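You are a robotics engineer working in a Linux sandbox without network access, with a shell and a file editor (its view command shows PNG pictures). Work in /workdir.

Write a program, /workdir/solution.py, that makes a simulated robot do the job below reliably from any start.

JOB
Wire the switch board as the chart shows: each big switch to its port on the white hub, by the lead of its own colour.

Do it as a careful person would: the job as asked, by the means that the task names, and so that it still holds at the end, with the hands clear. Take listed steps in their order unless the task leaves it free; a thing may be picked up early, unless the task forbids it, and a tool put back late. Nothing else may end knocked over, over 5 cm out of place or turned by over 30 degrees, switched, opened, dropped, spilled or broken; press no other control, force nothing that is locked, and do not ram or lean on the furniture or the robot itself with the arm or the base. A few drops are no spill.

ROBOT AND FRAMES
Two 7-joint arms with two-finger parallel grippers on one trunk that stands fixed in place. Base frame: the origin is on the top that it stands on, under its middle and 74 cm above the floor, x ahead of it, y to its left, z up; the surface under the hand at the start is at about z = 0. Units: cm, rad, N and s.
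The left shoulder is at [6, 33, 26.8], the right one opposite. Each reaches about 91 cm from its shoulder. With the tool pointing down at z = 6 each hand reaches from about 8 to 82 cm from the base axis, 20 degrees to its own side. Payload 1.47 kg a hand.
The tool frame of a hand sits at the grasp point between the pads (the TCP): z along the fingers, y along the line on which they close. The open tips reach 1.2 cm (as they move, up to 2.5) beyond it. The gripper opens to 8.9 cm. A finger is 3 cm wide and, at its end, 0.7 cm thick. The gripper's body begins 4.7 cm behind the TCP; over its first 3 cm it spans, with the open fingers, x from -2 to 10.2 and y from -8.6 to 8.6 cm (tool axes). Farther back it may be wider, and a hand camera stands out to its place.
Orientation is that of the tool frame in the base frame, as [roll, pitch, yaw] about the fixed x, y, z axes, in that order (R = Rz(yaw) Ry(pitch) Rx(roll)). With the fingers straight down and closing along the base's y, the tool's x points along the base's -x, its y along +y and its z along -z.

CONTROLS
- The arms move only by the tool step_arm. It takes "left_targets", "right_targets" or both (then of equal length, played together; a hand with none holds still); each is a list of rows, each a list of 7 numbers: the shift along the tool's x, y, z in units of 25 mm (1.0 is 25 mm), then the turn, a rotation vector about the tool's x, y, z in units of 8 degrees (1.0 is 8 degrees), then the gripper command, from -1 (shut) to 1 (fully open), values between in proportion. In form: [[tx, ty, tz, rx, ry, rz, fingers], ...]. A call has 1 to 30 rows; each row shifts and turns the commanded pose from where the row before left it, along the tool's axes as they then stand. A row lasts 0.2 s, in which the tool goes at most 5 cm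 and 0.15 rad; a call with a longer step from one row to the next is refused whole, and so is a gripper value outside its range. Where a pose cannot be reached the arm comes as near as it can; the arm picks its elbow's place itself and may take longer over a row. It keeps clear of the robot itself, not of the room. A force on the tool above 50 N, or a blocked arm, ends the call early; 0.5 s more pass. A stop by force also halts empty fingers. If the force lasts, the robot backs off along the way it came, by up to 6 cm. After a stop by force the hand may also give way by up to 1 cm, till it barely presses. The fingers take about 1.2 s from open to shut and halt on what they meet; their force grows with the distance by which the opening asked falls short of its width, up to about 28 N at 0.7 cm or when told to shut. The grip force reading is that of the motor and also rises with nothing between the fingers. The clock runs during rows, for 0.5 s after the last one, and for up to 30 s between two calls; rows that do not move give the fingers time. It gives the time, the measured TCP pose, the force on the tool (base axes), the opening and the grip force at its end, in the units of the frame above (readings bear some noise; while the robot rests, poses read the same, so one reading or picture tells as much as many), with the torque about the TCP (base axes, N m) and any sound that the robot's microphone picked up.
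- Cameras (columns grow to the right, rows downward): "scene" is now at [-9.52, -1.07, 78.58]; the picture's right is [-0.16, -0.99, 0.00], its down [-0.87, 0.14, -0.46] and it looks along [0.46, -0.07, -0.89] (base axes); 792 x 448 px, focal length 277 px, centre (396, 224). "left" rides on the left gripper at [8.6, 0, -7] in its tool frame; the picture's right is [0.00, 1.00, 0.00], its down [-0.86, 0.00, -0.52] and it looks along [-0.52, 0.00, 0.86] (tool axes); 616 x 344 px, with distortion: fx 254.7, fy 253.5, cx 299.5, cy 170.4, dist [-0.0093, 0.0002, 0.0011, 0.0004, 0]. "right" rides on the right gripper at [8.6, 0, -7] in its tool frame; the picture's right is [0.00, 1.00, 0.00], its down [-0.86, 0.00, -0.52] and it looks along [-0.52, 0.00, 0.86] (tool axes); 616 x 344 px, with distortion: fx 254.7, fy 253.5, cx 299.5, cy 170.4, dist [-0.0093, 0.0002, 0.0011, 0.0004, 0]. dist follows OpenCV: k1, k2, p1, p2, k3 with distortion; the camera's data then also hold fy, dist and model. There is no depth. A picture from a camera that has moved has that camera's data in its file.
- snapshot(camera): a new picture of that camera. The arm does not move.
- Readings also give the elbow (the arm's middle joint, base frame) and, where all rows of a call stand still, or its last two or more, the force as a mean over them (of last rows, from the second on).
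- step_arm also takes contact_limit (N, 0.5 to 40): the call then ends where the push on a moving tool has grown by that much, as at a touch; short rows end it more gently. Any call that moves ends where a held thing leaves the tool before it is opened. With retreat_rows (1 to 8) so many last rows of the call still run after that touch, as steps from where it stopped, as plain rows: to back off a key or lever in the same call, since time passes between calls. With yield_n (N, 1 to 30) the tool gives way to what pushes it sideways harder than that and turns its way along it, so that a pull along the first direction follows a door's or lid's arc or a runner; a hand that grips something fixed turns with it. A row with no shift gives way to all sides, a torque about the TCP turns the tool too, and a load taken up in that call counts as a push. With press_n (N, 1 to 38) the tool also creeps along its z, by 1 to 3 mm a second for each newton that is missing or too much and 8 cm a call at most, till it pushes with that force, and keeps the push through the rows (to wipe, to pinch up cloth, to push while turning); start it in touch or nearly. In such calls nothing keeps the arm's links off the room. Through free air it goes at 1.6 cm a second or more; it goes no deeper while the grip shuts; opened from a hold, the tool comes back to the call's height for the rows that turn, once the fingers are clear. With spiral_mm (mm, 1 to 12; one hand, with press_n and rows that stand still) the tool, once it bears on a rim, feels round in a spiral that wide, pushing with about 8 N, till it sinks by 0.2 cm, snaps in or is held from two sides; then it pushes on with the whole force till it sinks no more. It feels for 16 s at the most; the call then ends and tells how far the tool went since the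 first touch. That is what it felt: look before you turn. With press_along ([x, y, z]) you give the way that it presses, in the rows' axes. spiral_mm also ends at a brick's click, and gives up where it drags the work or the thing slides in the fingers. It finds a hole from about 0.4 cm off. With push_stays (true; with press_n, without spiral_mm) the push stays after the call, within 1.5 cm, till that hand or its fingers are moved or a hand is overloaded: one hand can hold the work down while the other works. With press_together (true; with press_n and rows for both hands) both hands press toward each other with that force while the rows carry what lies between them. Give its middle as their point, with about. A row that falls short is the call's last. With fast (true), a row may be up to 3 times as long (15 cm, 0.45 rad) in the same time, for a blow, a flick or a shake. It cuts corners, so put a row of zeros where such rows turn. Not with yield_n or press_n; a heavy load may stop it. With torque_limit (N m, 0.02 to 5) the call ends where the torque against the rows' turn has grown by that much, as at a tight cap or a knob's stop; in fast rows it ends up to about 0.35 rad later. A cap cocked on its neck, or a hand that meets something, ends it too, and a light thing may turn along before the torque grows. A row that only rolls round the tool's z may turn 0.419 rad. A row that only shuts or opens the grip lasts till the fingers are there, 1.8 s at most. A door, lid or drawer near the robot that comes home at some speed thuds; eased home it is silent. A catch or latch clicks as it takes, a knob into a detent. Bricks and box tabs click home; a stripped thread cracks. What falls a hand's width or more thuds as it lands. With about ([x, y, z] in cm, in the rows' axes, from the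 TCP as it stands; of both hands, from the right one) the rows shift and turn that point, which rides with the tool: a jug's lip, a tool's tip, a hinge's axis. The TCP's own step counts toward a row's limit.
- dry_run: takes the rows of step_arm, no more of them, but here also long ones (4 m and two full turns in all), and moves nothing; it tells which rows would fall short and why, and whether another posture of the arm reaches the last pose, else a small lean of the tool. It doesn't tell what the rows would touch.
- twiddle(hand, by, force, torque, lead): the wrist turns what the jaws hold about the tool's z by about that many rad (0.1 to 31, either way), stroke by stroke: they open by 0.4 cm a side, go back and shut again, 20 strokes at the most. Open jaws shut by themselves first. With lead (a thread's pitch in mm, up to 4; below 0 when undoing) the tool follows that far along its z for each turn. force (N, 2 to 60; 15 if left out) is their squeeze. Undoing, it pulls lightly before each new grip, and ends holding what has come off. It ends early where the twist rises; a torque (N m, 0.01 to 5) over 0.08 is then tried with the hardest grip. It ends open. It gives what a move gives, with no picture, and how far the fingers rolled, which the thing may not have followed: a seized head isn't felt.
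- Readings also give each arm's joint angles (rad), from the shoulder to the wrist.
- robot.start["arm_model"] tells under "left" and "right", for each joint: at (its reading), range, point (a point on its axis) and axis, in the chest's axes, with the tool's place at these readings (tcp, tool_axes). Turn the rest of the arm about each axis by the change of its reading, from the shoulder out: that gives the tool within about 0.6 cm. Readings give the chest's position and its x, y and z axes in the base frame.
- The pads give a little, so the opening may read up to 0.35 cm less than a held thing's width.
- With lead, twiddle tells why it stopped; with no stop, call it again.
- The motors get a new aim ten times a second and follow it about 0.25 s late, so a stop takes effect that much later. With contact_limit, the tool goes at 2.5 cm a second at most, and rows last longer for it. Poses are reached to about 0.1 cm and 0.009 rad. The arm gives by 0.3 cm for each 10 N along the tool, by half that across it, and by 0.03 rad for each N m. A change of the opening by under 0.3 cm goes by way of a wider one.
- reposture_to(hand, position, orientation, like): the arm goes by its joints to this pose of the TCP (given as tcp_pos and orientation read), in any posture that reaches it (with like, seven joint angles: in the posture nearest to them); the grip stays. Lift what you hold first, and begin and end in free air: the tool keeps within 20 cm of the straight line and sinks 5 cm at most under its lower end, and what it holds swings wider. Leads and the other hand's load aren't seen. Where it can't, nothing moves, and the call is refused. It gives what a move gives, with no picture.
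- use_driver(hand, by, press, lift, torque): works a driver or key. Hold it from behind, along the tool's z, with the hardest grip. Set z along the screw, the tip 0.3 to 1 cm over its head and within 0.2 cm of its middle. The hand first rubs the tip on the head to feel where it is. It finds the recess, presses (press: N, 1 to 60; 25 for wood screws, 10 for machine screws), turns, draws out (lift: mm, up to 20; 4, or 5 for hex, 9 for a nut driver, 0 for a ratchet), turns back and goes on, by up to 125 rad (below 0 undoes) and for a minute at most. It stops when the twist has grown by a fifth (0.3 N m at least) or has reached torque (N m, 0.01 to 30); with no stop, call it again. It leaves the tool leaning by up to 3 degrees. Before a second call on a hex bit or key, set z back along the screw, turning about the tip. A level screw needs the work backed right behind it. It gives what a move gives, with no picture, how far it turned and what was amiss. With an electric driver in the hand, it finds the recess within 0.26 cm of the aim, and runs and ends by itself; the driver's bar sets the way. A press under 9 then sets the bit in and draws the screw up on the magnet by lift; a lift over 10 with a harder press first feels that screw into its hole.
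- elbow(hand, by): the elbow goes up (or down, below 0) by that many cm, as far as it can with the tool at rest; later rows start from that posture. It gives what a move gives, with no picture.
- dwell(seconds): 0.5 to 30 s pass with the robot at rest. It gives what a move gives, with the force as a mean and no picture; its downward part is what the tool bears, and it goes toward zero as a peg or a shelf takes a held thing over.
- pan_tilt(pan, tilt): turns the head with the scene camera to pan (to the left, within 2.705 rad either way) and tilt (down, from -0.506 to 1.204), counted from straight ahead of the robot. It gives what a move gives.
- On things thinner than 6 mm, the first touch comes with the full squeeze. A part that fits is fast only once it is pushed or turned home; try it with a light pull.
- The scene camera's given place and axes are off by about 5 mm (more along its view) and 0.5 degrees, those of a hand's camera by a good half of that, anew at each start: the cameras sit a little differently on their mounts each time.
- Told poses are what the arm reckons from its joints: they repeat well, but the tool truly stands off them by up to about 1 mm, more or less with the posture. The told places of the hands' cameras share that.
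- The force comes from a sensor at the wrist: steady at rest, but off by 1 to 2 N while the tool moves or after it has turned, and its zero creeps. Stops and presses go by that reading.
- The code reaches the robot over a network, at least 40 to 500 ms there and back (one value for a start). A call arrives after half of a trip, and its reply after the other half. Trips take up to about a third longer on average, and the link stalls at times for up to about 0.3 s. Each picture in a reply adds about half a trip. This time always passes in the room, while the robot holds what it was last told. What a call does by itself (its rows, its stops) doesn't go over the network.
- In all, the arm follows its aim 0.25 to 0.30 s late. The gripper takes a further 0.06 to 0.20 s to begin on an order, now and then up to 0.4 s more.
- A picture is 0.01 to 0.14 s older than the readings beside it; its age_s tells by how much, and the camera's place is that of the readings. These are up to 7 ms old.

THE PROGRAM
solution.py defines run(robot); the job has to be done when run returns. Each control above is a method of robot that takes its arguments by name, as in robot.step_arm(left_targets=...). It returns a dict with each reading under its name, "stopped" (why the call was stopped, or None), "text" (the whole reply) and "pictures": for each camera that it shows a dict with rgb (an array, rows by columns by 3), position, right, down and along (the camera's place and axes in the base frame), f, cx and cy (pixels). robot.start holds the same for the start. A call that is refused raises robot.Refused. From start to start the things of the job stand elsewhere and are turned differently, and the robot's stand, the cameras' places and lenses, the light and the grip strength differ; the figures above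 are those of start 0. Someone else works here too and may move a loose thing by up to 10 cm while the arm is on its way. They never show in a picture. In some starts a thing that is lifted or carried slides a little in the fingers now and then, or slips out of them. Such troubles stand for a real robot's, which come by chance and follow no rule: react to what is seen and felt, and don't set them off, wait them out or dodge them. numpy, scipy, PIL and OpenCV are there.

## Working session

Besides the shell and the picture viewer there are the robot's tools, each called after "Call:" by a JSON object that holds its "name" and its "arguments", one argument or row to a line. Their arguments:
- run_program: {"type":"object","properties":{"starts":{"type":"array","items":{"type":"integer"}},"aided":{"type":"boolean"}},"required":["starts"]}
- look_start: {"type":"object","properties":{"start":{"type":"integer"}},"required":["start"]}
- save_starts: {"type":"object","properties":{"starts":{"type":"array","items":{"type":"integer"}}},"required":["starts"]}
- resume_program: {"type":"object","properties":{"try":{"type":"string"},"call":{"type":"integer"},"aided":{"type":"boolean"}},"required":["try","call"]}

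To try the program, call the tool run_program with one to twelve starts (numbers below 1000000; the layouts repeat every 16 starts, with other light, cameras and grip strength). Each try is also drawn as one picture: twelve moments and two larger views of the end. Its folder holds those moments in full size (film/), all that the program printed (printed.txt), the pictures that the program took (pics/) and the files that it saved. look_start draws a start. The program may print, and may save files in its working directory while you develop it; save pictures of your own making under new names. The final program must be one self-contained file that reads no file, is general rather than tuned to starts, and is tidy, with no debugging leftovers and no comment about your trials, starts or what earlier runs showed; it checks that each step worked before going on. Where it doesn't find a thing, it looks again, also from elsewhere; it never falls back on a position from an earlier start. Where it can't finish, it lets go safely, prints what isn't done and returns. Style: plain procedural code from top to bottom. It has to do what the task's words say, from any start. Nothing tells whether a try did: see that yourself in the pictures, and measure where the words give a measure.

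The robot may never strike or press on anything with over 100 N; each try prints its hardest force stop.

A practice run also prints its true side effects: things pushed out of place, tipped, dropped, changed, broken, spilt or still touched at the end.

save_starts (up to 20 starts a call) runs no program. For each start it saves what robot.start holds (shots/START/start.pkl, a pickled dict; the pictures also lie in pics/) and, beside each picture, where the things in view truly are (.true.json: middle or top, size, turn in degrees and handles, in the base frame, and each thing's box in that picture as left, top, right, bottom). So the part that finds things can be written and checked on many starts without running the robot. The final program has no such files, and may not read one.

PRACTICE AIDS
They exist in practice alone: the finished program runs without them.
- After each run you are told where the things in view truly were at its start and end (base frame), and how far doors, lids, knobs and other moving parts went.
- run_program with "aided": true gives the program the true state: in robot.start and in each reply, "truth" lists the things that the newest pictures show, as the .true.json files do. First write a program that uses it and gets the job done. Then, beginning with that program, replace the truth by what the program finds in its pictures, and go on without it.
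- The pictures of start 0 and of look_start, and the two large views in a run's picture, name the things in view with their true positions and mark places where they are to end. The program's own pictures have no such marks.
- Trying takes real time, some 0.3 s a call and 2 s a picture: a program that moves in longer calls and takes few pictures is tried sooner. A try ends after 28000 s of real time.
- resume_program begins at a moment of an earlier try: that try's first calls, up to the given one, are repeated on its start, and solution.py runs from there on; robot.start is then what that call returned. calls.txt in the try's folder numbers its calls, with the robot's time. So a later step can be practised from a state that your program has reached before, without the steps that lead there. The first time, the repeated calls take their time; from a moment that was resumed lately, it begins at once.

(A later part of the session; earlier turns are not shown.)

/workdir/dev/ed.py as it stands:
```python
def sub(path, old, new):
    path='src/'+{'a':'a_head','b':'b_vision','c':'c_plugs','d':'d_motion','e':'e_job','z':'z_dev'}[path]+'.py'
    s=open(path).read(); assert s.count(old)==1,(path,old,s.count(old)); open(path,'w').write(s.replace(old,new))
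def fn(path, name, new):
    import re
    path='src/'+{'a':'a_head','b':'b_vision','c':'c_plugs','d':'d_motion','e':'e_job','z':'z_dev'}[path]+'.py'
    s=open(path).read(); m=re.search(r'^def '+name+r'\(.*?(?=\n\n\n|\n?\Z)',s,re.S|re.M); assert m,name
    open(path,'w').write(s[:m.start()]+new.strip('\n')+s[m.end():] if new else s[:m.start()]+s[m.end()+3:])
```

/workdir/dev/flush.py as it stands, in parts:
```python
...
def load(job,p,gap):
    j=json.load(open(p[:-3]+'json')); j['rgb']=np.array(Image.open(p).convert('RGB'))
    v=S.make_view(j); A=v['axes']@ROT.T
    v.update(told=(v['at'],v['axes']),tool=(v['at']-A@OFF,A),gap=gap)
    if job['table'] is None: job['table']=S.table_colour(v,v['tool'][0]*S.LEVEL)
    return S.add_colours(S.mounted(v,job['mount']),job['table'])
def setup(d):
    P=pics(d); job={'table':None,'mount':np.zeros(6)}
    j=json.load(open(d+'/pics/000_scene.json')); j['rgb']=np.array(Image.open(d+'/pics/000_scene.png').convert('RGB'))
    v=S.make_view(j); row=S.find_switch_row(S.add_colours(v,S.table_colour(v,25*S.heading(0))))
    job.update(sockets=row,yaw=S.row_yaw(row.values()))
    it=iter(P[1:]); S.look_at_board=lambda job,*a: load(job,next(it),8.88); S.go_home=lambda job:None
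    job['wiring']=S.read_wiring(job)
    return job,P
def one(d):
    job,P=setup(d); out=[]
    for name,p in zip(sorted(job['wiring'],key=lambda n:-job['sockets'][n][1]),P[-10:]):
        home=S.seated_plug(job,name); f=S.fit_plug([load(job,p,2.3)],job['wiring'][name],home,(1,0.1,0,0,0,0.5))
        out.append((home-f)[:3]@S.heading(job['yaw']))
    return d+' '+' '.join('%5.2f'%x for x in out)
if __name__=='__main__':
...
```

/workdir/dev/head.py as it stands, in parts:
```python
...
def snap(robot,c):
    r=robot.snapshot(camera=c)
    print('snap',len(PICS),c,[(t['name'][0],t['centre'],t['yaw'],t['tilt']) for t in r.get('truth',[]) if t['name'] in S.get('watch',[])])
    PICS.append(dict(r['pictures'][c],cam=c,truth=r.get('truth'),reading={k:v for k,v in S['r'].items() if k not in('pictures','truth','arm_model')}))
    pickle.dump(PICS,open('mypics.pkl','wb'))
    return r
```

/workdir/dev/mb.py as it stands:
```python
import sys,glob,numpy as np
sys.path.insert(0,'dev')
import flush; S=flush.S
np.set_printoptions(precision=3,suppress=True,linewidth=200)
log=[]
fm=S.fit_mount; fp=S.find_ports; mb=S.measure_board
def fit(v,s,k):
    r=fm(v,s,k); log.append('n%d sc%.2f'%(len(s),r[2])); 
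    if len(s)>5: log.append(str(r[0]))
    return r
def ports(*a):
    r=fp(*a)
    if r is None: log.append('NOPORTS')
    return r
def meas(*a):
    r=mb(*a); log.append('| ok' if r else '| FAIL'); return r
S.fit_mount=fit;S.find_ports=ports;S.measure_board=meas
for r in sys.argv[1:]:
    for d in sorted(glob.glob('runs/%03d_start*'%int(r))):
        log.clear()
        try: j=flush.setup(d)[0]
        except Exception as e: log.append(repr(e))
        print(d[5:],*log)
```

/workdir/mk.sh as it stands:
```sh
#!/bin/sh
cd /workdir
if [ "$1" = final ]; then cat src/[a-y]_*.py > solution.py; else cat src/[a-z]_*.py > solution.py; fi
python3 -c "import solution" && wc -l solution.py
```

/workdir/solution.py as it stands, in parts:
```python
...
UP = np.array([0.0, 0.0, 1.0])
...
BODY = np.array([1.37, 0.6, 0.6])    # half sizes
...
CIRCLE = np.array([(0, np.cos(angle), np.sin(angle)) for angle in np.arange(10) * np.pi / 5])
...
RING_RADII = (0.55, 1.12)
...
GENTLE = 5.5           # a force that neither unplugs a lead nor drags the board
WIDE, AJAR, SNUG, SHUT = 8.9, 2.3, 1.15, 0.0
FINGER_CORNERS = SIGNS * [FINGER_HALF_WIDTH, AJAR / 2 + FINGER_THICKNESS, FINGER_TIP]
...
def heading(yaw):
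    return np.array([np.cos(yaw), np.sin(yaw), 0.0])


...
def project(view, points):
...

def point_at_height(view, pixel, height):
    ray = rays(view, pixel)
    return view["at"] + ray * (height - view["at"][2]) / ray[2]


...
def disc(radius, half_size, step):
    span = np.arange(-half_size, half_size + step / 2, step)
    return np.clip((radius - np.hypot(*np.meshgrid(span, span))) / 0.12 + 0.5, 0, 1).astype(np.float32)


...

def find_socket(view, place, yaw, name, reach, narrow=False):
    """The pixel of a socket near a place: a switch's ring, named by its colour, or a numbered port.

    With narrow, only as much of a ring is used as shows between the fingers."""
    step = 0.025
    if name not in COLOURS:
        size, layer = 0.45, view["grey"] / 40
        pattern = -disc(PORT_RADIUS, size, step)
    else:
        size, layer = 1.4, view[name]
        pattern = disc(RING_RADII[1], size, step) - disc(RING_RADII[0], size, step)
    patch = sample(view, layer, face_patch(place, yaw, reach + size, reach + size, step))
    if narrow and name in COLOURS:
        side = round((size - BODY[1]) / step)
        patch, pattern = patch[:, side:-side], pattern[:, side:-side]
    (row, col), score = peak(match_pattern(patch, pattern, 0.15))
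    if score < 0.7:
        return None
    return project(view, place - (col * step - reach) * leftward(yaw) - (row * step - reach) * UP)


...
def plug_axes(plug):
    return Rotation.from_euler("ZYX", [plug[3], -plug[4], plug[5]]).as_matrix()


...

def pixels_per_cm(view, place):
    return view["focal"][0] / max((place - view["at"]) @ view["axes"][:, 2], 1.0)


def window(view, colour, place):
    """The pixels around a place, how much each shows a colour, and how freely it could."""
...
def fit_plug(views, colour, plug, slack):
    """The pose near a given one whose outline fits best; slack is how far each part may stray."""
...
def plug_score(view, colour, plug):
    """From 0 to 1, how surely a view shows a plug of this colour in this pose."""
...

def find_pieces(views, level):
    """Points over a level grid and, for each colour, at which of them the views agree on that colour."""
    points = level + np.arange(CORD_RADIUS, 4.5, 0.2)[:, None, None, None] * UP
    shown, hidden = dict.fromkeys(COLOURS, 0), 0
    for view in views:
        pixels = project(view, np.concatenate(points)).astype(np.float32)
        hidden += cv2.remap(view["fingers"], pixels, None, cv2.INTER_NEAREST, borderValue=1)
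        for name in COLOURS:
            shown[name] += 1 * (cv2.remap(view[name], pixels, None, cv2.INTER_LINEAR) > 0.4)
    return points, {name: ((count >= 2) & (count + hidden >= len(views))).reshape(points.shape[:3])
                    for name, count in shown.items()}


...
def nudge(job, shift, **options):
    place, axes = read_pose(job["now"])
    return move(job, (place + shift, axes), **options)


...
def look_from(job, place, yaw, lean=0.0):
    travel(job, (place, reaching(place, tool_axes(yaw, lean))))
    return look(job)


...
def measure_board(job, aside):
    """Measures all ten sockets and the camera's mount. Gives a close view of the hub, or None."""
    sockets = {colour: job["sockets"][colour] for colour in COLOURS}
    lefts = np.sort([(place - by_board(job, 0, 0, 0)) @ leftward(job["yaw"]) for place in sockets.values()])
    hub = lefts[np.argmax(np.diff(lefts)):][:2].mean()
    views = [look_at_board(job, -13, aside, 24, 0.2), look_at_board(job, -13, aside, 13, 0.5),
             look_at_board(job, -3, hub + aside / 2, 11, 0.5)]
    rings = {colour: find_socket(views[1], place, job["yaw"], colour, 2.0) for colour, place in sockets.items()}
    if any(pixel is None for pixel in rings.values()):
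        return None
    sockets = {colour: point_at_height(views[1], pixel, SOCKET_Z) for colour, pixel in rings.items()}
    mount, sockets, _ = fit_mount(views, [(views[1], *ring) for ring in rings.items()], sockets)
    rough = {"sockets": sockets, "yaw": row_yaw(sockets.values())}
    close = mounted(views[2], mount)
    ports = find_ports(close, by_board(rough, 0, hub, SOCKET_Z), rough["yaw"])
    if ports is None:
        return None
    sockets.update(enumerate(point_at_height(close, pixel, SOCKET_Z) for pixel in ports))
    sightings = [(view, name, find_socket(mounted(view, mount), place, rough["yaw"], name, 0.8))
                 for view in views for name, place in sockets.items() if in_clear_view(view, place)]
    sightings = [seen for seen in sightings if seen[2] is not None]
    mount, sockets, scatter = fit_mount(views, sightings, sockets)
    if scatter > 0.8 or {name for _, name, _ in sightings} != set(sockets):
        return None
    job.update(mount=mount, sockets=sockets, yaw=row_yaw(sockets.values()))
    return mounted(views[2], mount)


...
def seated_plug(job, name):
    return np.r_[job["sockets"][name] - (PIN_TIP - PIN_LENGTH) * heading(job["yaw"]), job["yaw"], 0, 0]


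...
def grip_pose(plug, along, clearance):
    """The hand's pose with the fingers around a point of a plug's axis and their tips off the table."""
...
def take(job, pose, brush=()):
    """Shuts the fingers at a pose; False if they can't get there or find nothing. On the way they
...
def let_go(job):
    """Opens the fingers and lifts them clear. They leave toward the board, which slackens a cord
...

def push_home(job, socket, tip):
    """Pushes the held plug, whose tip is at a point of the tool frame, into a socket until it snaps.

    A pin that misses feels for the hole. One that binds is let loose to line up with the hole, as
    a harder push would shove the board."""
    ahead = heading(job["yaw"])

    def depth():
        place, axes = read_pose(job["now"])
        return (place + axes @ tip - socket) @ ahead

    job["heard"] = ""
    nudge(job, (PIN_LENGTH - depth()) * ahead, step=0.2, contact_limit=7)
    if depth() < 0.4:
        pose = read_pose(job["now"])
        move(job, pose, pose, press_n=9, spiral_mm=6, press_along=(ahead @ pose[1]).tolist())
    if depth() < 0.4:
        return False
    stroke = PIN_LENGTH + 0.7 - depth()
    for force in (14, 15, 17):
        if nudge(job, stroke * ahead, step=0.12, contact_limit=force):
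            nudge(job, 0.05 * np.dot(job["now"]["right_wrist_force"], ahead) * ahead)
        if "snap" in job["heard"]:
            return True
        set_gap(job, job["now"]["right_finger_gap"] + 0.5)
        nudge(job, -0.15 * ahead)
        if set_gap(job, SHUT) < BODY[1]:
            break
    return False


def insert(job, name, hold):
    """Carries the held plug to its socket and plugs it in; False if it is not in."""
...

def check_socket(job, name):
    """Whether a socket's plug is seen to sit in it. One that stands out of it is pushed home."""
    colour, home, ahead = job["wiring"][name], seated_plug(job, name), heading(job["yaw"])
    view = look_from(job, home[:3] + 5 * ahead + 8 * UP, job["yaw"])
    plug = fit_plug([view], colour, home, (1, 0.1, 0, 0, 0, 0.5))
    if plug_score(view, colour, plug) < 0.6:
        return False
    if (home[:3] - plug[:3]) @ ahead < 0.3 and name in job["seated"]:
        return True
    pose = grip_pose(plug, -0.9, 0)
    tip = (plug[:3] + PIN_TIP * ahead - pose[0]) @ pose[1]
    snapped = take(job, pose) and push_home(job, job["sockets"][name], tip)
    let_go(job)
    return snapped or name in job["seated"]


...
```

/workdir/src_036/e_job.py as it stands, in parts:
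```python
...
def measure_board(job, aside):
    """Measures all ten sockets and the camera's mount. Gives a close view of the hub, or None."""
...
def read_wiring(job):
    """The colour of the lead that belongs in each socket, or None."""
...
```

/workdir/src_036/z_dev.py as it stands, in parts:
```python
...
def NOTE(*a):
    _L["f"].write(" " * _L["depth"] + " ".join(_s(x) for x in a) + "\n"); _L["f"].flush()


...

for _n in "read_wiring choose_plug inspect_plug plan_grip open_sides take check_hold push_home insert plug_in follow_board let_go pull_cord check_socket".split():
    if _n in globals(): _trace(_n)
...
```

```bash
cd /workdir && grep -n "^def \(find_socket\|measure_board\|push_home\|check_socket\|seated_plug\|find_plugs\|drag\)" src/*.py && cat > /tmp/e.py <<'E'
import sys; sys.path.insert(0,'dev')
import glob,re
from ed import sub,fn
def where(name): return next(p[4] for p in sorted(glob.glob('src/[a-y]_*.py')) if re.search(r'^def '+name+r'\(',open(p).read(),re.M))
sub('a','WIDE, AJAR, SNUG','''FIRM = 12.0            # a force that takes a plug all the way in and doesn't shove the board
GIVE = 0.045           # how far the arm gives for each newton on a held plug
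WIDE, AJAR, SNUG''')
sub(where('find_socket'),'''        size, layer = 1.4, view[name]
        pattern = disc(RING_RADII[1], size, step) - disc(RING_RADII[0], size, step)''','''        size, layer, bleed = 1.4, view[name], 0.9 / pixels_per_cm(view, place)
        pattern = disc(RING_RADII[1] + bleed, size, step) - disc(RING_RADII[0] - bleed, size, step)''')
fn(where('pixels_per_cm'),'pixels_per_cm','')
sub(where('point_at_height'),'def point_at_height(','''def pixels_per_cm(view, place):
    return view["focal"][0] / max((place - view["at"]) @ view["axes"][:, 2], 1.0)


def point_at_height(''')
sub(where('measure_board'),'job["yaw"], colour, 2.0)','job["yaw"], colour, 4.0)')
sub(where('find_pieces'),'def find_pieces(','''def find_seated_plug(view, colour, home):
    """The pose of the plug in a socket, near its pose when it is home; or None.

    It is fitted without its front end, which merges with a switch's ring."""
    ring = home[:3] + (1.3 * RING_RADII[1] * CIRCLE + [BODY[0], 0, 0]) @ plug_axes(home).T
    outline = project(view, ring).round().astype(np.int32)
    veiled = {name: cv2.fillConvexPoly(view[name].copy(), outline, level)
              for name, level in ((colour, 0.5), ("fingers", 1.0))}
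    plug = fit_plug([dict(view, **veiled)], colour, home, (1, 0.1, 0, 0, 0, 0.5))
    return plug if plug_score(view, colour, plug) > 0.6 else None


def find_pieces(''')
w=where('push_home')
sub(w,'def push_home(','''def resistance(job):
    return -np.dot(job["now"]["right_wrist_force"], heading(job["yaw"]))


def press(job):
    """Pushes the held plug on into its socket, step by step, and eases off again; False if it met no firm stop."""
    for _ in range(6):
        if resistance(job) < FIRM - 1:
            nudge(job, GIVE * (FIRM - resistance(job)) * heading(job["yaw"]), step=0.2)
    firm = resistance(job) >= FIRM - 1
    nudge(job, -GIVE * resistance(job) * heading(job["yaw"]), step=0.2)
    return firm


def push_home(''')
sub(w,'''    a harder push would shove the board."""''','''    a harder push would shove the board. The hand springs back from a stop and may draw the plug
    out a little, so it is pressed once more after the snap."""''')
sub(w,'''        if nudge(job, stroke * ahead, step=0.12, contact_limit=force):
            nudge(job, 0.05 * np.dot(job["now"]["right_wrist_force"], ahead) * ahead)
        if "snap" in job["heard"]:
            return True
''','''        nudge(job, stroke * ahead, step=0.12, contact_limit=force)
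        press(job)
        if "snap" in job["heard"]:
            return True
''')
sub(w,'so it is pressed once more after the snap.','so each stroke is followed by a press.')
fn(where('check_socket'),'check_socket','''
def check_socket(job, name):
    """Whether a socket's plug is seen to sit in it. One that stands out, or never snapped, is pressed home."""
    home, ahead, presses = seated_plug(job, name), heading(job["yaw"]), 0
    for _ in range(4):
        plug = find_seated_plug(look_from(job, home[:3] + 5 * ahead + 8 * UP, job["yaw"]), job["wiring"][name], home)
        if plug is None:
            break
        flush = (home[:3] - plug[:3]) @ ahead < 0.15
        if presses == 2 or (flush and (presses or name in job["seated"])):
            return True
        presses += take(job, grip_pose(plug, -0.9, 0)) and press(job)
        let_go(job)
    return False
''')
sub('z','push_home insert','push_home press insert')
E
python /tmp/e.py && ./mk.sh final && awk 'length>120' solution.py
python - <<'E'
s=open('/workdir/dev/flush.py').read()
s=s.replace("f=S.fit_plug([load(job,p,2.3)],job['wiring'][name],home,(1,0.1,0,0,0,0.5))","v=load(job,p,2.3); f=S.find_seated_plug(v,job['wiring'][name],home); sc.append(0 if f is None else S.plug_score(v,job['wiring'][name],f)); f=home*np.nan if f is None else f")
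s=s.replace("out=[]","out=[]; sc=[]").replace("for x in out)","for x in out)+'  min score %.2f'%min(sc)")
open('/workdir/dev/flush.py','w').write(s)
E
python dev/mb.py 24 25 35 36 33 | awk '{print $1,$2,$3,$4,$5,$(NF-1),$NF, (index($0,"FAIL")?"FAILED":"")}' | paste - - ; python dev/flush.py 35 36 24 25 33 34
```

```text
src/b_vision.py:171:def find_socket(view, place, yaw, name, reach, narrow=False):
src/c_plugs.py:78:def find_plugs(view, colour, points):
src/e_job.py:28:def measure_board(job, aside):
src/e_job.py:118:def seated_plug(job, name):
src/e_job.py:273:def drag(job, *shifts):
src/e_job.py:349:def push_home(job, socket, tip):
src/e_job.py:447:def check_socket(job, name):
1238 solution.py
024_start100 n5 sc0.24 n27 sc0.31 | FAIL FAILED	024_start101 n5 sc0.19 n27 sc0.28 | ok 
024_start102 n5 sc0.21 n28 sc0.23 | ok 	024_start103 n5 sc0.15 n27 sc0.20 | FAIL FAILED
024_start96 n5 sc0.15 n27 sc0.20 | ok 	024_start97 n5 sc0.27 n27 sc0.23 | ok 
024_start98 n5 sc0.18 n27 sc0.27 | ok 	024_start99 n5 sc0.19 n28 sc0.21 | ok 
025_start104 n5 sc0.12 n27 sc0.18 | ok 	025_start105 n5 sc0.16 n27 sc0.21 | ok 
025_start106 n5 sc0.20 n27 sc0.21 | ok 	025_start107 n5 sc0.17 n18 sc0.21 | ok 
025_start108 n5 sc0.23 n27 sc0.27 | ok 	025_start109 n5 sc0.24 n27 sc0.23 | ok 
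025_start110 n5 sc0.21 n27 sc0.18 | ok 	025_start111 n5 sc0.17 n27 sc0.15 | ok 
035_start128 n5 sc0.25 n28 sc0.23 | ok 	035_start129 n5 sc0.18 n27 sc0.15 | FAIL FAILED
035_start130 n5 sc0.09 n27 sc0.10 | ok 	035_start131 n5 sc0.27 n27 sc0.23 | ok 
035_start132 n5 sc0.15 n27 sc0.15 | ok 	035_start133 n5 sc0.14 n27 sc0.16 | ok 
035_start134 n5 sc0.14 n27 sc0.15 | ok 	035_start135 n5 sc0.23 n27 sc0.24 | ok 
036_start136 n5 sc0.11 n28 sc0.14 | ok 	036_start137 n5 sc0.13 n28 sc0.16 | ok 
036_start138 n5 sc0.24 n27 sc0.27 | ok 	036_start139 n5 sc0.17 n27 sc0.18 | ok 
036_start140 n5 sc0.17 n28 sc0.15 | ok 	036_start141 n5 sc0.17 n20 sc0.18 | FAIL FAILED
036_start142 n5 sc0.23 n27 sc0.23 | ok 	036_start143 n5 sc0.17 n27 sc0.19 | ok 
033_start101 n5 sc0.18 n27 sc0.29 | ok 	033_start112 n5 sc0.17 n28 sc0.19 | ok 
033_start113 n5 sc0.13 n27 sc0.29 | ok 	033_start114 n5 sc0.19 n27 sc0.21 | ok 
033_start118 n5 sc0.14 n27 sc0.16 | ok 	033_start121 n5 sc0.27 n28 sc0.26 | ok 
033_start125 n5 sc0.18 n27 sc0.16 | ok 	033_start126 n5 sc0.13 n28 sc0.16 | ok 
runs/035_start128 -0.03 -0.01 -0.01 -0.02  0.08 -0.01  0.00  0.01 -0.01 -0.10  min score 0.98Traceback (most recent call last):
  File "/workdir/dev/flush.py", line 32, in <module>
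    for d in sorted(glob.glob('runs/%03d_start*'%int(r))): print(one(d))
                                                                 ~~~^^^
  File "/workdir/dev/flush.py", line 26, in one
    for name,p in zip(sorted(job['wiring'],key=lambda n:-job['sockets'][n][1]),P[-10:]):
                      ~~~~~~^^^^^^^^^^^^^^^^^^^^^^^^^^^^^^^^^^^^^^^^^^^^^^^^^^
TypeError: 'NoneType' object is not iterable
```

```bash
cd /workdir && python - <<'E'
s=open('/workdir/dev/flush.py').read()
s=s.replace("job['wiring']=S.read_wiring(job)","assert S.measure_board(job,0); job['wiring']=dict(zip([*S.COLOURS,0,1,2,3,4],[*S.COLOURS,'blue','red','orange','yellow','green']))")
open('/workdir/dev/flush.py','w').write(s)
E
python dev/mb.py 24 25 35 36 31 33 34 | grep -c "| ok"; python dev/mb.py 24 25 35 36 31 33 34 | grep -c FAIL;  python dev/flush.py 35 36 24 25 33 34; cat > /tmp/t.py <<'E'
import sys; sys.path.insert(0,'dev')
import flush,numpy as np; S=flush.S
job,P=flush.setup('runs/035_start128'); a=S.heading(job['yaw'])
for sh in (-0.3,0,0.3,0.6,1.0,1.3):
    out=[]
    for name,p in zip(sorted(job['wiring'],key=lambda n:-job['sockets'][n][1]),P[-10:]):
        home=S.seated_plug(job,name); h=home.copy(); h[:3]+=sh*a
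        f=S.find_seated_plug(flush.load(job,p,2.3),job['wiring'][name],h); out.append(np.nan if f is None else (home-f)[:3]@a)
    print(sh,np.round(out,2))
E
python /tmp/t.py
```

```text
48
0
runs/035_start128 -0.03 -0.01 -0.01 -0.02  0.08 -0.01  0.00  0.01 -0.01 -0.10  min score 0.98
runs/035_start129 -0.02 -0.02  0.00 -0.00 -0.01  0.01 -0.00  0.01  0.01  0.00  min score 0.99
runs/035_start130 -0.15 -0.07 -0.03 -0.02  0.00 -0.04 -0.04 -0.02 -0.01 -0.02  min score 0.93
runs/035_start131 -0.02  0.00 -0.03  0.03 -0.01 -0.02 -0.01 -0.01  0.00 -0.02  min score 0.96
runs/035_start132 -0.03 -0.01 -0.01  0.00 -0.00 -0.01  0.00  0.03 -0.02 -0.03  min score 0.96
runs/035_start133 -0.11 -0.11 -0.04 -0.00 -0.02 -0.04 -0.03  0.01 -0.00 -0.03  min score 0.97
runs/035_start134 -0.14 -0.02 -0.04 -0.02 -0.04 -0.06 -0.03 -0.01 -0.05 -0.08  min score 0.98
runs/035_start135 -0.17 -0.04  0.01  0.00 -0.02  0.04 -0.00 -0.00  0.04  0.00  min score 0.98
runs/036_start136 -0.16 -0.07 -0.10 -0.05 -0.06 -0.09 -0.05 -0.02 -0.01 -0.09  min score 0.97
runs/036_start137 -0.11 -0.16 -0.04 -0.07 -0.08 -0.05 -0.03 -0.01 -0.01 -0.03  min score 0.96
runs/036_start138 -0.35 -0.18 -0.20 -0.08 -0.15 -0.04 -0.05 -0.02  0.03  0.00  min score 0.98
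runs/036_start139 -0.11 -0.16 -0.15 -0.10 -0.15 -0.06 -0.07 -0.03 -0.08 -0.08  min score 0.97
runs/036_start140 -0.11 -0.09 -0.04 -0.06 -0.04 -0.01 -0.00 -0.01 -0.02 -0.14  min score 0.98
runs/036_start141 -0.09  0.01  0.06 -0.00 -0.02 -0.01 -0.01  0.00 -0.02 -0.06  min score 0.97
runs/036_start142 -0.09 -0.03 -0.01 -0.01 -0.05 -0.02 -0.01 -0.00 -0.00 -0.00  min score 0.98
runs/036_start143 -0.08  0.00 -0.04 -0.01 -0.01 -0.02 -0.03  0.01 -0.01 -0.00  min score 0.91
runs/024_start100  0.11  0.08  0.09  0.09  0.03  0.03 -0.00  0.01  0.01 -0.06  min score 0.93
runs/024_start101  0.03 -0.01  0.02  0.06  0.01  0.01 -0.00  0.02  0.01  0.01  min score 0.98
runs/024_start102 -0.19 -0.19 -0.02  0.00 -0.04 -0.00 -0.04 -0.05 -0.00 -0.03  min score 0.95
runs/024_start103 -0.20 -0.10 -0.07 -0.02 -0.01 -0.02  0.01 -0.01  0.03  0.02  min score 0.94
runs/024_start96 -0.19 -0.24 -0.20 -0.13 -0.23 -0.17 -0.19 -0.05 -0.09 -0.21  min score 0.98
runs/024_start97 -0.08 -0.08 -0.04 -0.03 -0.07 -0.02 -0.03  0.01 -0.02 -0.02  min score 0.93
runs/024_start98  0.00  0.01  0.06  0.05  0.05  0.01 -0.00  0.05  0.06 -0.01  min score 0.97
runs/024_start99 -0.01 -0.02 -0.02  0.00 -0.00  0.01  0.01  0.01  0.00  0.00  min score 0.91
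runs/025_start104  0.02 -0.10 -0.06 -0.02 -0.05 -0.04 -0.06  0.02 -0.03 -0.07  min score 0.96
runs/025_start105 -0.16 -0.10 -0.01 -0.02 -0.05 -0.02 -0.06 -0.02 -0.02 -0.08  min score 0.91
runs/025_start106 -0.01 -0.00  0.09 -0.01 -0.04 -0.02 -0.04 -0.00 -0.05 -0.06  min score 0.97
runs/025_start107  0.05 -0.02 -0.01 -0.01  0.01 -0.00  0.01  0.13 -0.01 -0.00  min score 0.95
runs/025_start108 -0.22 -0.08 -0.06 -0.04 -0.03 -0.09 -0.00 -0.00 -0.02 -0.10  min score 0.93
runs/025_start109 -0.15 -0.11 -0.03 -0.04 -0.05 -0.04 -0.05 -0.01 -0.06 -0.08  min score 0.96
runs/025_start110   nan   nan  0.46   nan   nan  0.70   nan  0.47   nan   nan  min score 0.00
runs/025_start111 -0.07  0.00 -0.02 -0.01  0.01  0.01  0.01  0.02  0.00 -0.01  min score 0.96
runs/033_start101 -0.11 -0.09 -0.04 -0.00 -0.09 -0.01 -0.02  0.00  0.01 -0.02  min score 0.98
runs/033_start112 -0.06 -0.02 -0.00  0.02 -0.01 -0.00 -0.00  0.01  0.01 -0.06  min score 0.96
runs/033_start113 -0.47 -0.38 -0.32 -0.31 -0.32 -0.32 -0.26 -0.23 -0.16 -0.18  min score 0.98
runs/033_start114 -0.05 -0.02 -0.01  0.06 -0.01 -0.00 -0.00  0.02  0.06  0.02  min score 0.92
runs/033_start118 -0.21 -0.16 -0.04 -0.00 -0.03 -0.11 -0.04 -0.03 -0.00 -0.02  min score 0.95
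runs/033_start121 -0.13 -0.05 -0.01  0.01 -0.05 -0.03 -0.06 -0.01  0.01 -0.02  min score 0.96
runs/033_start125 -0.03 -0.02 -0.01  0.01  0.00 -0.05 -0.01 -0.00  0.01 -0.02  min score 0.95
runs/033_start126 -0.03 -0.00 -0.01  0.01 -0.03 -0.01 -0.00  0.02 -0.02 -0.00  min score 0.96
runs/034_start101 -0.01 -0.01  0.01 -0.05 -0.15 -0.08 -0.10 -0.07 -0.20 -0.31  min score 0.98
runs/034_start113 -0.34 -0.27 -0.33 -0.37 -0.35 -0.16 -0.27 -0.19 -0.16 -0.15  min score 0.98
runs/034_start118 -0.24 -0.17 -0.12 -0.04 -0.02 -0.06 -0.06 -0.00 -0.01 -0.01  min score 0.96
runs/034_start125 -0.08 -0.00 -0.00 -0.03 -0.07 -0.02 -0.05  0.01 -0.01 -0.03  min score 0.96
-0.3 [-0.03  0.03  0.03  0.06  0.16  0.03  0.04  0.07  0.06 -0.21]
0 [-0.03 -0.01 -0.01 -0.02  0.08 -0.01  0.    0.01 -0.01 -0.1 ]
0.3 [-0.09 -0.09 -0.03 -0.09  0.08 -0.05 -0.04 -0.01 -0.02 -0.14]
0.6 [-0.13 -0.16 -0.12 -0.1   0.15 -0.1  -0.04 -0.06 -0.13 -0.19]
1.0 [-0.26 -0.29 -0.23 -0.01  0.13  0.04  0.04  0.   -0.22 -0.25]
1.3 [-0.28 -0.28 -0.23 -0.05  0.04 -0.02 -0.01 -0.01 -0.22 -0.25]
```

```bash
cd /workdir && ./mk.sh && cat >> solution.py <<'E'


_ph = push_home
_PULLS = [0, 0.7, 0.9, 0, 1.2, 0.7, 0, 0.9, 0, 1.1]


def push_home(job, socket, tip):
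    r = _ph(job, socket, tip)
    if r and _PULLS:
        d = _PULLS.pop(0)
        if d: NOTE("TESTPULL", d, socket); nudge(job, -d * heading(job["yaw"]), step=0.1)
    return r
E
```

```text
1326 solution.py
```

Call:
{"name": "run_program", "arguments": {
  "starts": [128,103,141],
  "aided": true
}}

```text
start 128: the program ran to its end; ended at 1005 s after 501 calls; force stops 0; side effects: none; picture: runs/043_start128/film.png
truly, at the start (base frame, cm): yellow lead middle [24.0, 17.6, 0.3]; yellow plug middle [34.1, 25.5, 0.6], turned 121.0 degrees; yellow plug middle [35.3, 20.1, 0.6], turned 119.0 degrees; red lead middle [24.5, 10.4, 0.4]; red plug middle [37.2, 12.7, 0.6], turned 93.0 degrees; red plug middle [35.6, 8.0, 0.6], turned 95.0 degrees; orange lead middle [28.7, 3.3, 0.3]; orange plug middle [40.5, 2.0, 0.6], turned 70.0 degrees; orange plug middle [39.5, -3.2, 0.6], turned 68.0 degrees; green lead middle [27.2, -13.6, 0.4]; green plug middle [38.8, -10.2, 0.6], turned 97.0 degrees; green plug middle [39.4, -15.5, 0.6], turned 91.0 degrees; blue lead middle [29.2, -20.0, 0.3]; blue plug middle [41.4, -19.5, 0.6], turned 82.0 degrees; blue plug middle [40.4, -24.9, 0.6], turned 79.0 degrees; switch board middle [50.8, -0.1, 3.1], turned -89.0 degrees
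truly, at the end (base frame, cm): yellow lead middle [37.1, 6.3, 2.5]; yellow plug middle [45.5, 17.4, 3.3], turned 90.0 degrees; yellow plug middle [45.7, -6.1, 3.3], turned 90.0 degrees; red lead middle [38.3, 9.0, 2.2]; red plug middle [45.5, 24.3, 3.3], turned 91.0 degrees; red plug middle [45.2, -0.1, 3.3], turned 91.0 degrees; orange lead middle [36.9, -10.2, 1.7]; orange plug middle [45.7, -3.1, 3.3], turned 90.0 degrees; orange plug middle [45.9, -24.6, 3.3], turned 90.0 degrees; green lead middle [35.1, -0.2, 1.6]; green plug middle [45.6, 10.4, 3.3], turned 91.0 degrees; green plug middle [45.8, -9.1, 3.3], turned 90.0 degrees; blue lead middle [35.2, -8.5, 1.8]; blue plug middle [45.6, 2.9, 3.3], turned 91.0 degrees; blue plug middle [45.8, -17.1, 3.3], turned 91.0 degrees; switch board middle [50.8, -0.1, 3.1], turned -89.0 degrees
OOrGGRRBBYY t 1004.5 cpu 43

start 103: the program ran to its end; ended at 904 s after 503 calls; force stops 0; side effects: none; picture: runs/043_start103/film.png
truly, at the start (base frame, cm): yellow lead middle [27.5, 29.8, 0.3]; yellow plug middle [39.5, 32.7, 0.6], turned 90.0 degrees; yellow plug middle [39.5, 27.2, 0.6], turned 90.0 degrees; red lead middle [22.9, 17.4, 0.3]; red plug middle [35.2, 16.6, 0.6], turned 74.0 degrees; red plug middle [33.7, 11.4, 0.6], turned 74.0 degrees; orange lead middle [29.0, 7.4, 0.3]; orange plug middle [41.3, 8.0, 0.6], turned 80.0 degrees; orange plug middle [40.3, 2.6, 0.6], turned 80.0 degrees; green lead middle [25.0, -4.8, 0.3]; green plug middle [36.8, -1.3, 0.6], turned 94.0 degrees; green plug middle [37.2, -6.8, 0.6], turned 94.0 degrees; blue lead middle [24.1, -15.2, 0.3]; blue plug middle [36.3, -14.4, 0.6], turned 81.0 degrees; blue plug middle [35.5, -19.8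, 0.6], turned 81.0 degrees; switch board middle [50.1, 8.5, 3.1], turned -90.0 degrees
truly, at the end (base frame, cm): yellow lead middle [35.1, 15.2, 1.9]; yellow plug middle [45.0, 26.0, 3.3], turned 90.0 degrees; yellow plug middle [45.0, 2.5, 3.3], turned 89.0 degrees; red lead middle [35.7, 19.2, 1.4]; red plug middle [44.9, 33.0, 3.3], turned 90.0 degrees; red plug middle [45.0, 8.5, 3.3], turned 90.0 degrees; orange lead middle [35.4, -2.5, 1.7]; orange plug middle [44.9, 5.5, 3.3], turned 90.0 degrees; orange plug middle [45.1, -16.0, 3.3], turned 90.0 degrees; green lead middle [35.7, 5.7, 1.9]; green plug middle [44.8, 19.0, 3.3], turned 91.0 degrees; green plug middle [45.1, -0.5, 3.3], turned 90.0 degrees; blue lead middle [34.0, 1.6, 1.7]; blue plug middle [45.0, 11.5, 3.3], turned 90.0 degrees; blue plug middle [44.7, -8.5, 3.3], turned 89.0 degrees; switch board middle [50.1, 8.5, 3.1], turned -90.0 degrees
OORRGGBBYyY t 903.9 cpu 39

start 141: the program ran to its end; ended at 1653 s after 910 calls; force stops 0; side effects: none; picture: runs/043_start141/film.png
truly, at the start (base frame, cm): yellow lead middle [24.9, 17.7, 0.3]; yellow plug middle [35.0, 24.6, 0.6], turned 111.0 degrees; yellow plug middle [37.0, 19.4, 0.6], turned 111.0 degrees; red lead middle [18.1, 8.5, 0.3]; red plug middle [29.8, 12.7, 0.6], turned 98.0 degrees; red plug middle [30.0, 7.7, 0.6], turned 99.0 degrees; orange lead middle [21.6, 3.9, 0.3]; orange plug middle [34.5, 3.7, 0.6], turned 86.0 degrees; orange plug middle [32.2, -0.5, 0.6], turned 76.0 degrees; green lead middle [23.3, -4.8, 0.3]; green plug middle [35.1, -8.5, 0.6], turned 59.0 degrees; green plug middle [32.1, -13.2, 0.6], turned 58.0 degrees; blue lead middle [20.4, -19.7, 0.3]; blue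 plug middle [32.6, -21.1, 0.6], turned 71.0 degrees; blue plug middle [30.7, -26.3, 0.6], turned 71.0 degrees; switch board middle [46.0, 1.0, 3.1], turned -90.0 degrees
truly, at the end (base frame, cm): yellow lead middle [30.7, 7.2, 1.6]; yellow plug middle [40.7, 18.5, 3.3], turned 90.0 degrees; yellow plug middle [40.8, -5.0, 3.3], turned 90.0 degrees; red lead middle [30.3, 10.9, 1.0]; red plug middle [40.9, 25.5, 3.3], turned 90.0 degrees; red plug middle [36.7, -3.5, 0.9], turned 75.0 degrees; orange lead middle [31.3, -10.9, 1.6]; orange plug middle [40.8, -2.0, 3.3], turned 91.0 degrees; orange plug middle [40.9, -23.5, 3.3], turned 90.0 degrees; green lead middle [30.1, 1.1, 1.5]; green plug middle [40.8, 11.5, 3.3], turned 90.0 degrees; green plug middle [40.9, -8.0, 3.3], turned 90.0 degrees; blue lead middle [30.1, -5.9, 1.6]; blue plug middle [40.9, 4.0, 3.3], turned 90.0 degrees; blue plug middle [40.9, -16.0, 3.3], turned 90.0 degrees; switch board middle [46.0, 1.0, 3.1], turned -90.0 degrees
Not done: the red lead is not in the hub.
OOrG~gGRRBBYY~rr~rrr~rr~r~rrr~rrr~rrr~rr t 1652.6 cpu 97
```

```bash
cd /workdir && for s in 128 103; do echo == $s; grep -n TESTPULL runs/043_start$s/log.txt; awk '/> check_socket/{p=1} p' runs/043_start$s/log.txt | grep -v "let_go\|> take" | sed -e 's/ j \[[^]]*\]//; s/ R\[[^]]*\]//; s/ t [0-9.]*//' | awk '/> press/{q=1} /< press/{q=0} q||!/#/' | cut -c1-110 | grep -v "> check_socket\|> press"; done; python dev/flush.py 43
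```

```text
== 128
118:  TESTPULL 0.70 [46.91 -3.19  3.23]
214:  TESTPULL 0.90 [46.78 10.31  3.24]
329:  TESTPULL 1.20 [46.88 -0.21  3.22]
388:  TESTPULL 0.70 [46.65 24.3   3.23]
502:  TESTPULL 0.90 [ 47.05 -17.15   3.23]
619:  TESTPULL 1.10 [46.72 17.34  3.22]
 look 368 check_socket
< check_socket True 
 look 370 check_socket
 < take True 
  #376 [43.96 17.34  5.27] F [-5.1 -4.3  2.3] gap 1.19 {}
  #377 [44.14 17.34  5.27] F [-8.9 -7.3  3.4] gap 1.19 {}
  #378 [44.16 17.33  5.28] F [-9.1 -6.4  2.9] gap 1.19 {}
  #379 [44.41 17.34  5.27] F [-8.1 -6.3  2.7] gap 1.19 {}
  #380 [44.56 17.32  5.29] F [-8.  -6.5  3.2] gap 1.19 {}
  #381 [44.58 17.33  5.29] F [-10.5  -8.    3.7] gap 1.19 {}
  #382 [44.57 17.31  5.28] F [-4.  -4.4  1.2] gap 1.19 {}
 < press False 
 look 386 check_socket
< check_socket True 
 look 388 check_socket
 < take True 
  #394 [44.44 10.29  5.3 ] F [-8.3 -3.8  3.1] gap 1.19 {}
  #395 [44.59 10.28  5.32] F [-8.3 -3.5  2.9] gap 1.19 {}
  #396 [44.61 10.29  5.32] F [-10.5  -4.5   4.2] gap 1.19 {}
  #397 [44.62 10.29  5.32] F [-12.3  -5.1   4.5] gap 1.19 {}
  #398 [44.6  10.28  5.3 ] F [-2.5 -0.4  0.7] gap 1.19 {}
 < press True 
 look 402 check_socket
< check_socket True 
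 look 404 check_socket
< check_socket True 
 look 406 check_socket
 < take True 
  #411 [44.44 -0.23  5.3 ] F [-6.  -0.1  4.2] gap 1.19 {}
  #412 [44.55 -0.22  5.29] F [-9.2 -1.1  5.7] gap 1.19 {}
  #413 [44.58 -0.22  5.29] F [-10.3  -1.4   6.1] gap 1.19 {}
  #414 [44.63 -0.23  5.31] F [-11.8  -1.7   6.5] gap 1.19 {}
  #415 [44.62 -0.24  5.29] F [-1.7  1.9  2. ] gap 1.19 {}
 < press True 
 look 419 check_socket
 < take True 
  #424 [44.39 -0.18  5.48] F [-9.1 -3.5  4. ] gap 1.19 {}
  #425 [44.43 -0.18  5.48] F [-10.4  -3.8   4.7] gap 1.19 {}
  #426 [44.45 -0.19  5.47] F [-11.   -3.8   4.6] gap 1.19 {}
  #427 [44.44 -0.2   5.46] F [-3.5 -0.4  1. ] gap 1.19 {}
 < press True 
 look 431 check_socket
< check_socket True 
 look 433 check_socket
 < take False 
 look 440 check_socket
 < take False 
 look 447 check_socket
 < take True 
  #453 [44.53 -3.2   5.15] F [-7.9 -0.8  3.5] gap 1.19 {}
  #454 [44.72 -3.18  5.14] F [-8.  -1.9  3.6] gap 1.19 {}
  #455 [44.75 -3.17  5.15] F [-11.5  -3.4   5.3] gap 1.19 {}
  #456 [44.74 -3.18  5.14] F [-2.8  0.1  0.4] gap 1.19 {}
 < press True 
 look 460 check_socket
< check_socket True 
 look 462 check_socket
< check_socket True 
 look 464 check_socket
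< check_socket True 
 look 466 check_socket
 < take True 
  #473 [ 44.08 -17.23   5.31] F [-8.   0.7  4.7] gap 1.19 {}
  #474 [ 44.13 -17.2    5.32] F [-10.5   0.6   5.8] gap 1.19 {}
  #475 [ 44.15 -17.19   5.32] F [-10.9   0.4   6. ] gap 1.19 {}
  #476 [ 44.21 -17.18   5.33] F [-12.4   0.5   6.5] gap 1.19 {}
  #477 [ 44.2  -17.19   5.31] F [-0.4  2.8  0.3] gap 1.19 {}
 < press True 
 look 481 check_socket
 < take True 
  #487 [ 44.43 -17.23   5.29] F [-9.4 -0.9  5.1] gap 1.19 {}
  #488 [ 44.46 -17.24   5.29] F [-10.    0.3   5. ] gap 1.19 {}
  #489 [ 44.74 -17.2    5.29] F [-8.2 -0.3  4.2] gap 1.19 {}
  #490 [ 44.85 -17.22   5.29] F [-8.2  0.3  3.9] gap 1.19 {}
  #491 [ 44.88 -17.22   5.3 ] F [-10.3   0.    5.3] gap 1.19 {}
  #492 [ 44.89 -17.2    5.3 ] F [-12.9  -1.9   7.1] gap 1.19 {}
  #493 [ 44.87 -17.21   5.29] F [-2.7  1.   1.3] gap 1.19 {}
 < press True 
 look 497 check_socket
< check_socket True 
 look 499 check_socket
< check_socket True 
== 103
127:  TESTPULL 0.70 [46.1   5.55  3.29]
187:  TESTPULL 0.90 [46.07  8.56  3.29]
306:  TESTPULL 1.20 [45.96 19.04  3.34]
367:  TESTPULL 0.70 [46.17 -0.45  3.28]
484:  TESTPULL 0.90 [46.25 -8.46  3.25]
649:  TESTPULL 1.10 [45.89 26.05  3.35]
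 look 396 check_socket
< check_socket True 
 look 398 check_socket
 < take True 
  #404 [43.44 25.95  5.26] F [-8.  -3.3  2. ] gap 1.20 {}
  #405 [43.57 25.94  5.28] F [-7.8 -3.4  2. ] gap 1.20 {}
  #406 [43.72 25.93  5.29] F [-8.6 -4.1  2.8] gap 1.20 {}
  #407 [43.72 25.94  5.3 ] F [-10.   -5.    3.4] gap 1.20 {}
  #408 [43.72 25.95  5.3 ] F [-11.6  -6.7   4. ] gap 1.20 {}
  #409 [43.72 25.93  5.28] F [-3.8 -0.2  0.6] gap 1.20 {}
 < press True 
 look 413 check_socket
< check_socket True 
 look 415 check_socket
 < take True 
  #421 [43.73 18.95  5.31] F [-4.8  1.4  1.1] gap 1.20 {}
  #422 [43.86 18.98  5.32] F [-8.7 -1.4  1.9] gap 1.20 {}
  #423 [43.89 18.97  5.32] F [-9.1 -0.4  1.6] gap 1.20 {}
  #424 [43.95 18.97  5.33] F [-10.5  -3.2   3. ] gap 1.20 {}
  #425 [43.96 18.96  5.33] F [-10.8  -1.7   2.5] gap 1.20 {}
  #426 [44.21 18.98  5.32] F [-8.8  0.   2.4] gap 1.20 {}
  #427 [44.2  18.98  5.3 ] F [-2.2  2.6  0.5] gap 1.20 {}
 < press False 
 look 431 check_socket
< check_socket True 
 look 433 check_socket
< check_socket True 
 look 435 check_socket
 < take True 
  #440 [43.68  8.51  5.54] F [-8.9 -5.1  5.6] gap 1.27 {}
  #441 [43.84  8.51  5.58] F [-8.7 -5.3  3.9] gap 1.27 {}
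  #442 [43.9   8.51  5.54] F [-10.5  -6.6   5.7] gap 1.27 {}
  #443 [43.9   8.5   5.54] F [-11.   -5.4   5.8] gap 1.27 {}
  #444 [43.89  8.49  5.53] F [-1.7 -2.   1.1] gap 1.24 {}
 < press True 
 look 448 check_socket
< check_socket True 
 look 450 check_socket
< check_socket True 
 look 452 check_socket
< check_socket True 
 look 454 check_socket
 < take True 
  #459 [43.86 -0.51  5.41] F [-8.3 -3.1  4.3] gap 1.24 {}
  #460 [43.94 -0.52  5.41] F [-10.4  -3.9   5.6] gap 1.24 {}
  #461 [43.94 -0.51  5.41] F [-10.7  -4.1   5.5] gap 1.24 {}
  #462 [43.95 -0.51  5.42] F [-11.7  -4.2   6. ] gap 1.24 {}
  #463 [43.94 -0.52  5.4 ] F [-2.6 -0.7  1.4] gap 1.24 {}
 < press True 
 look 467 check_socket
< check_socket True 
 look 469 check_socket
 < take True 
  #478 [43.36 -8.47  5.29] F [-8.1 -3.7  3.9] gap 1.20 {}
  #479 [43.43 -8.47  5.29] F [-10.4  -4.2   5. ] gap 1.20 {}
  #480 [43.45 -8.47  5.3 ] F [-10.7  -4.2   5.2] gap 1.20 {}
  #481 [43.5  -8.48  5.3 ] F [-11.8  -4.7   5.8] gap 1.20 {}
  #482 [43.49 -8.48  5.28] F [-0.7 -2.5 -0.3] gap 1.20 {}
 < press True 
 look 486 check_socket
 < take True 
  #493 [43.59 -8.5   5.33] F [-9.5 -5.2  4.6] gap 1.20 {}
  #494 [43.67 -8.49  5.34] F [-11.2  -5.6   5.4] gap 1.20 {}
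  #495 [43.65 -8.52  5.31] F [ 0.  -3.4  0.2] gap 1.20 {}
 < press True 
 look 499 check_socket
< check_socket True 
 look 501 check_socket
< check_socket True 
runs/043_start103   nan -0.10  0.07 -0.00  0.01  0.18  0.08  0.01  0.40  0.07  min score 0.00
runs/043_start128   nan   nan -0.00  0.01  0.48  0.01  0.05  0.04  0.00 -0.12  min score 0.00
runs/043_start141   nan   nan  0.60  0.93   nan  0.11  0.52  0.16 -0.03  0.01  min score 0.00
```

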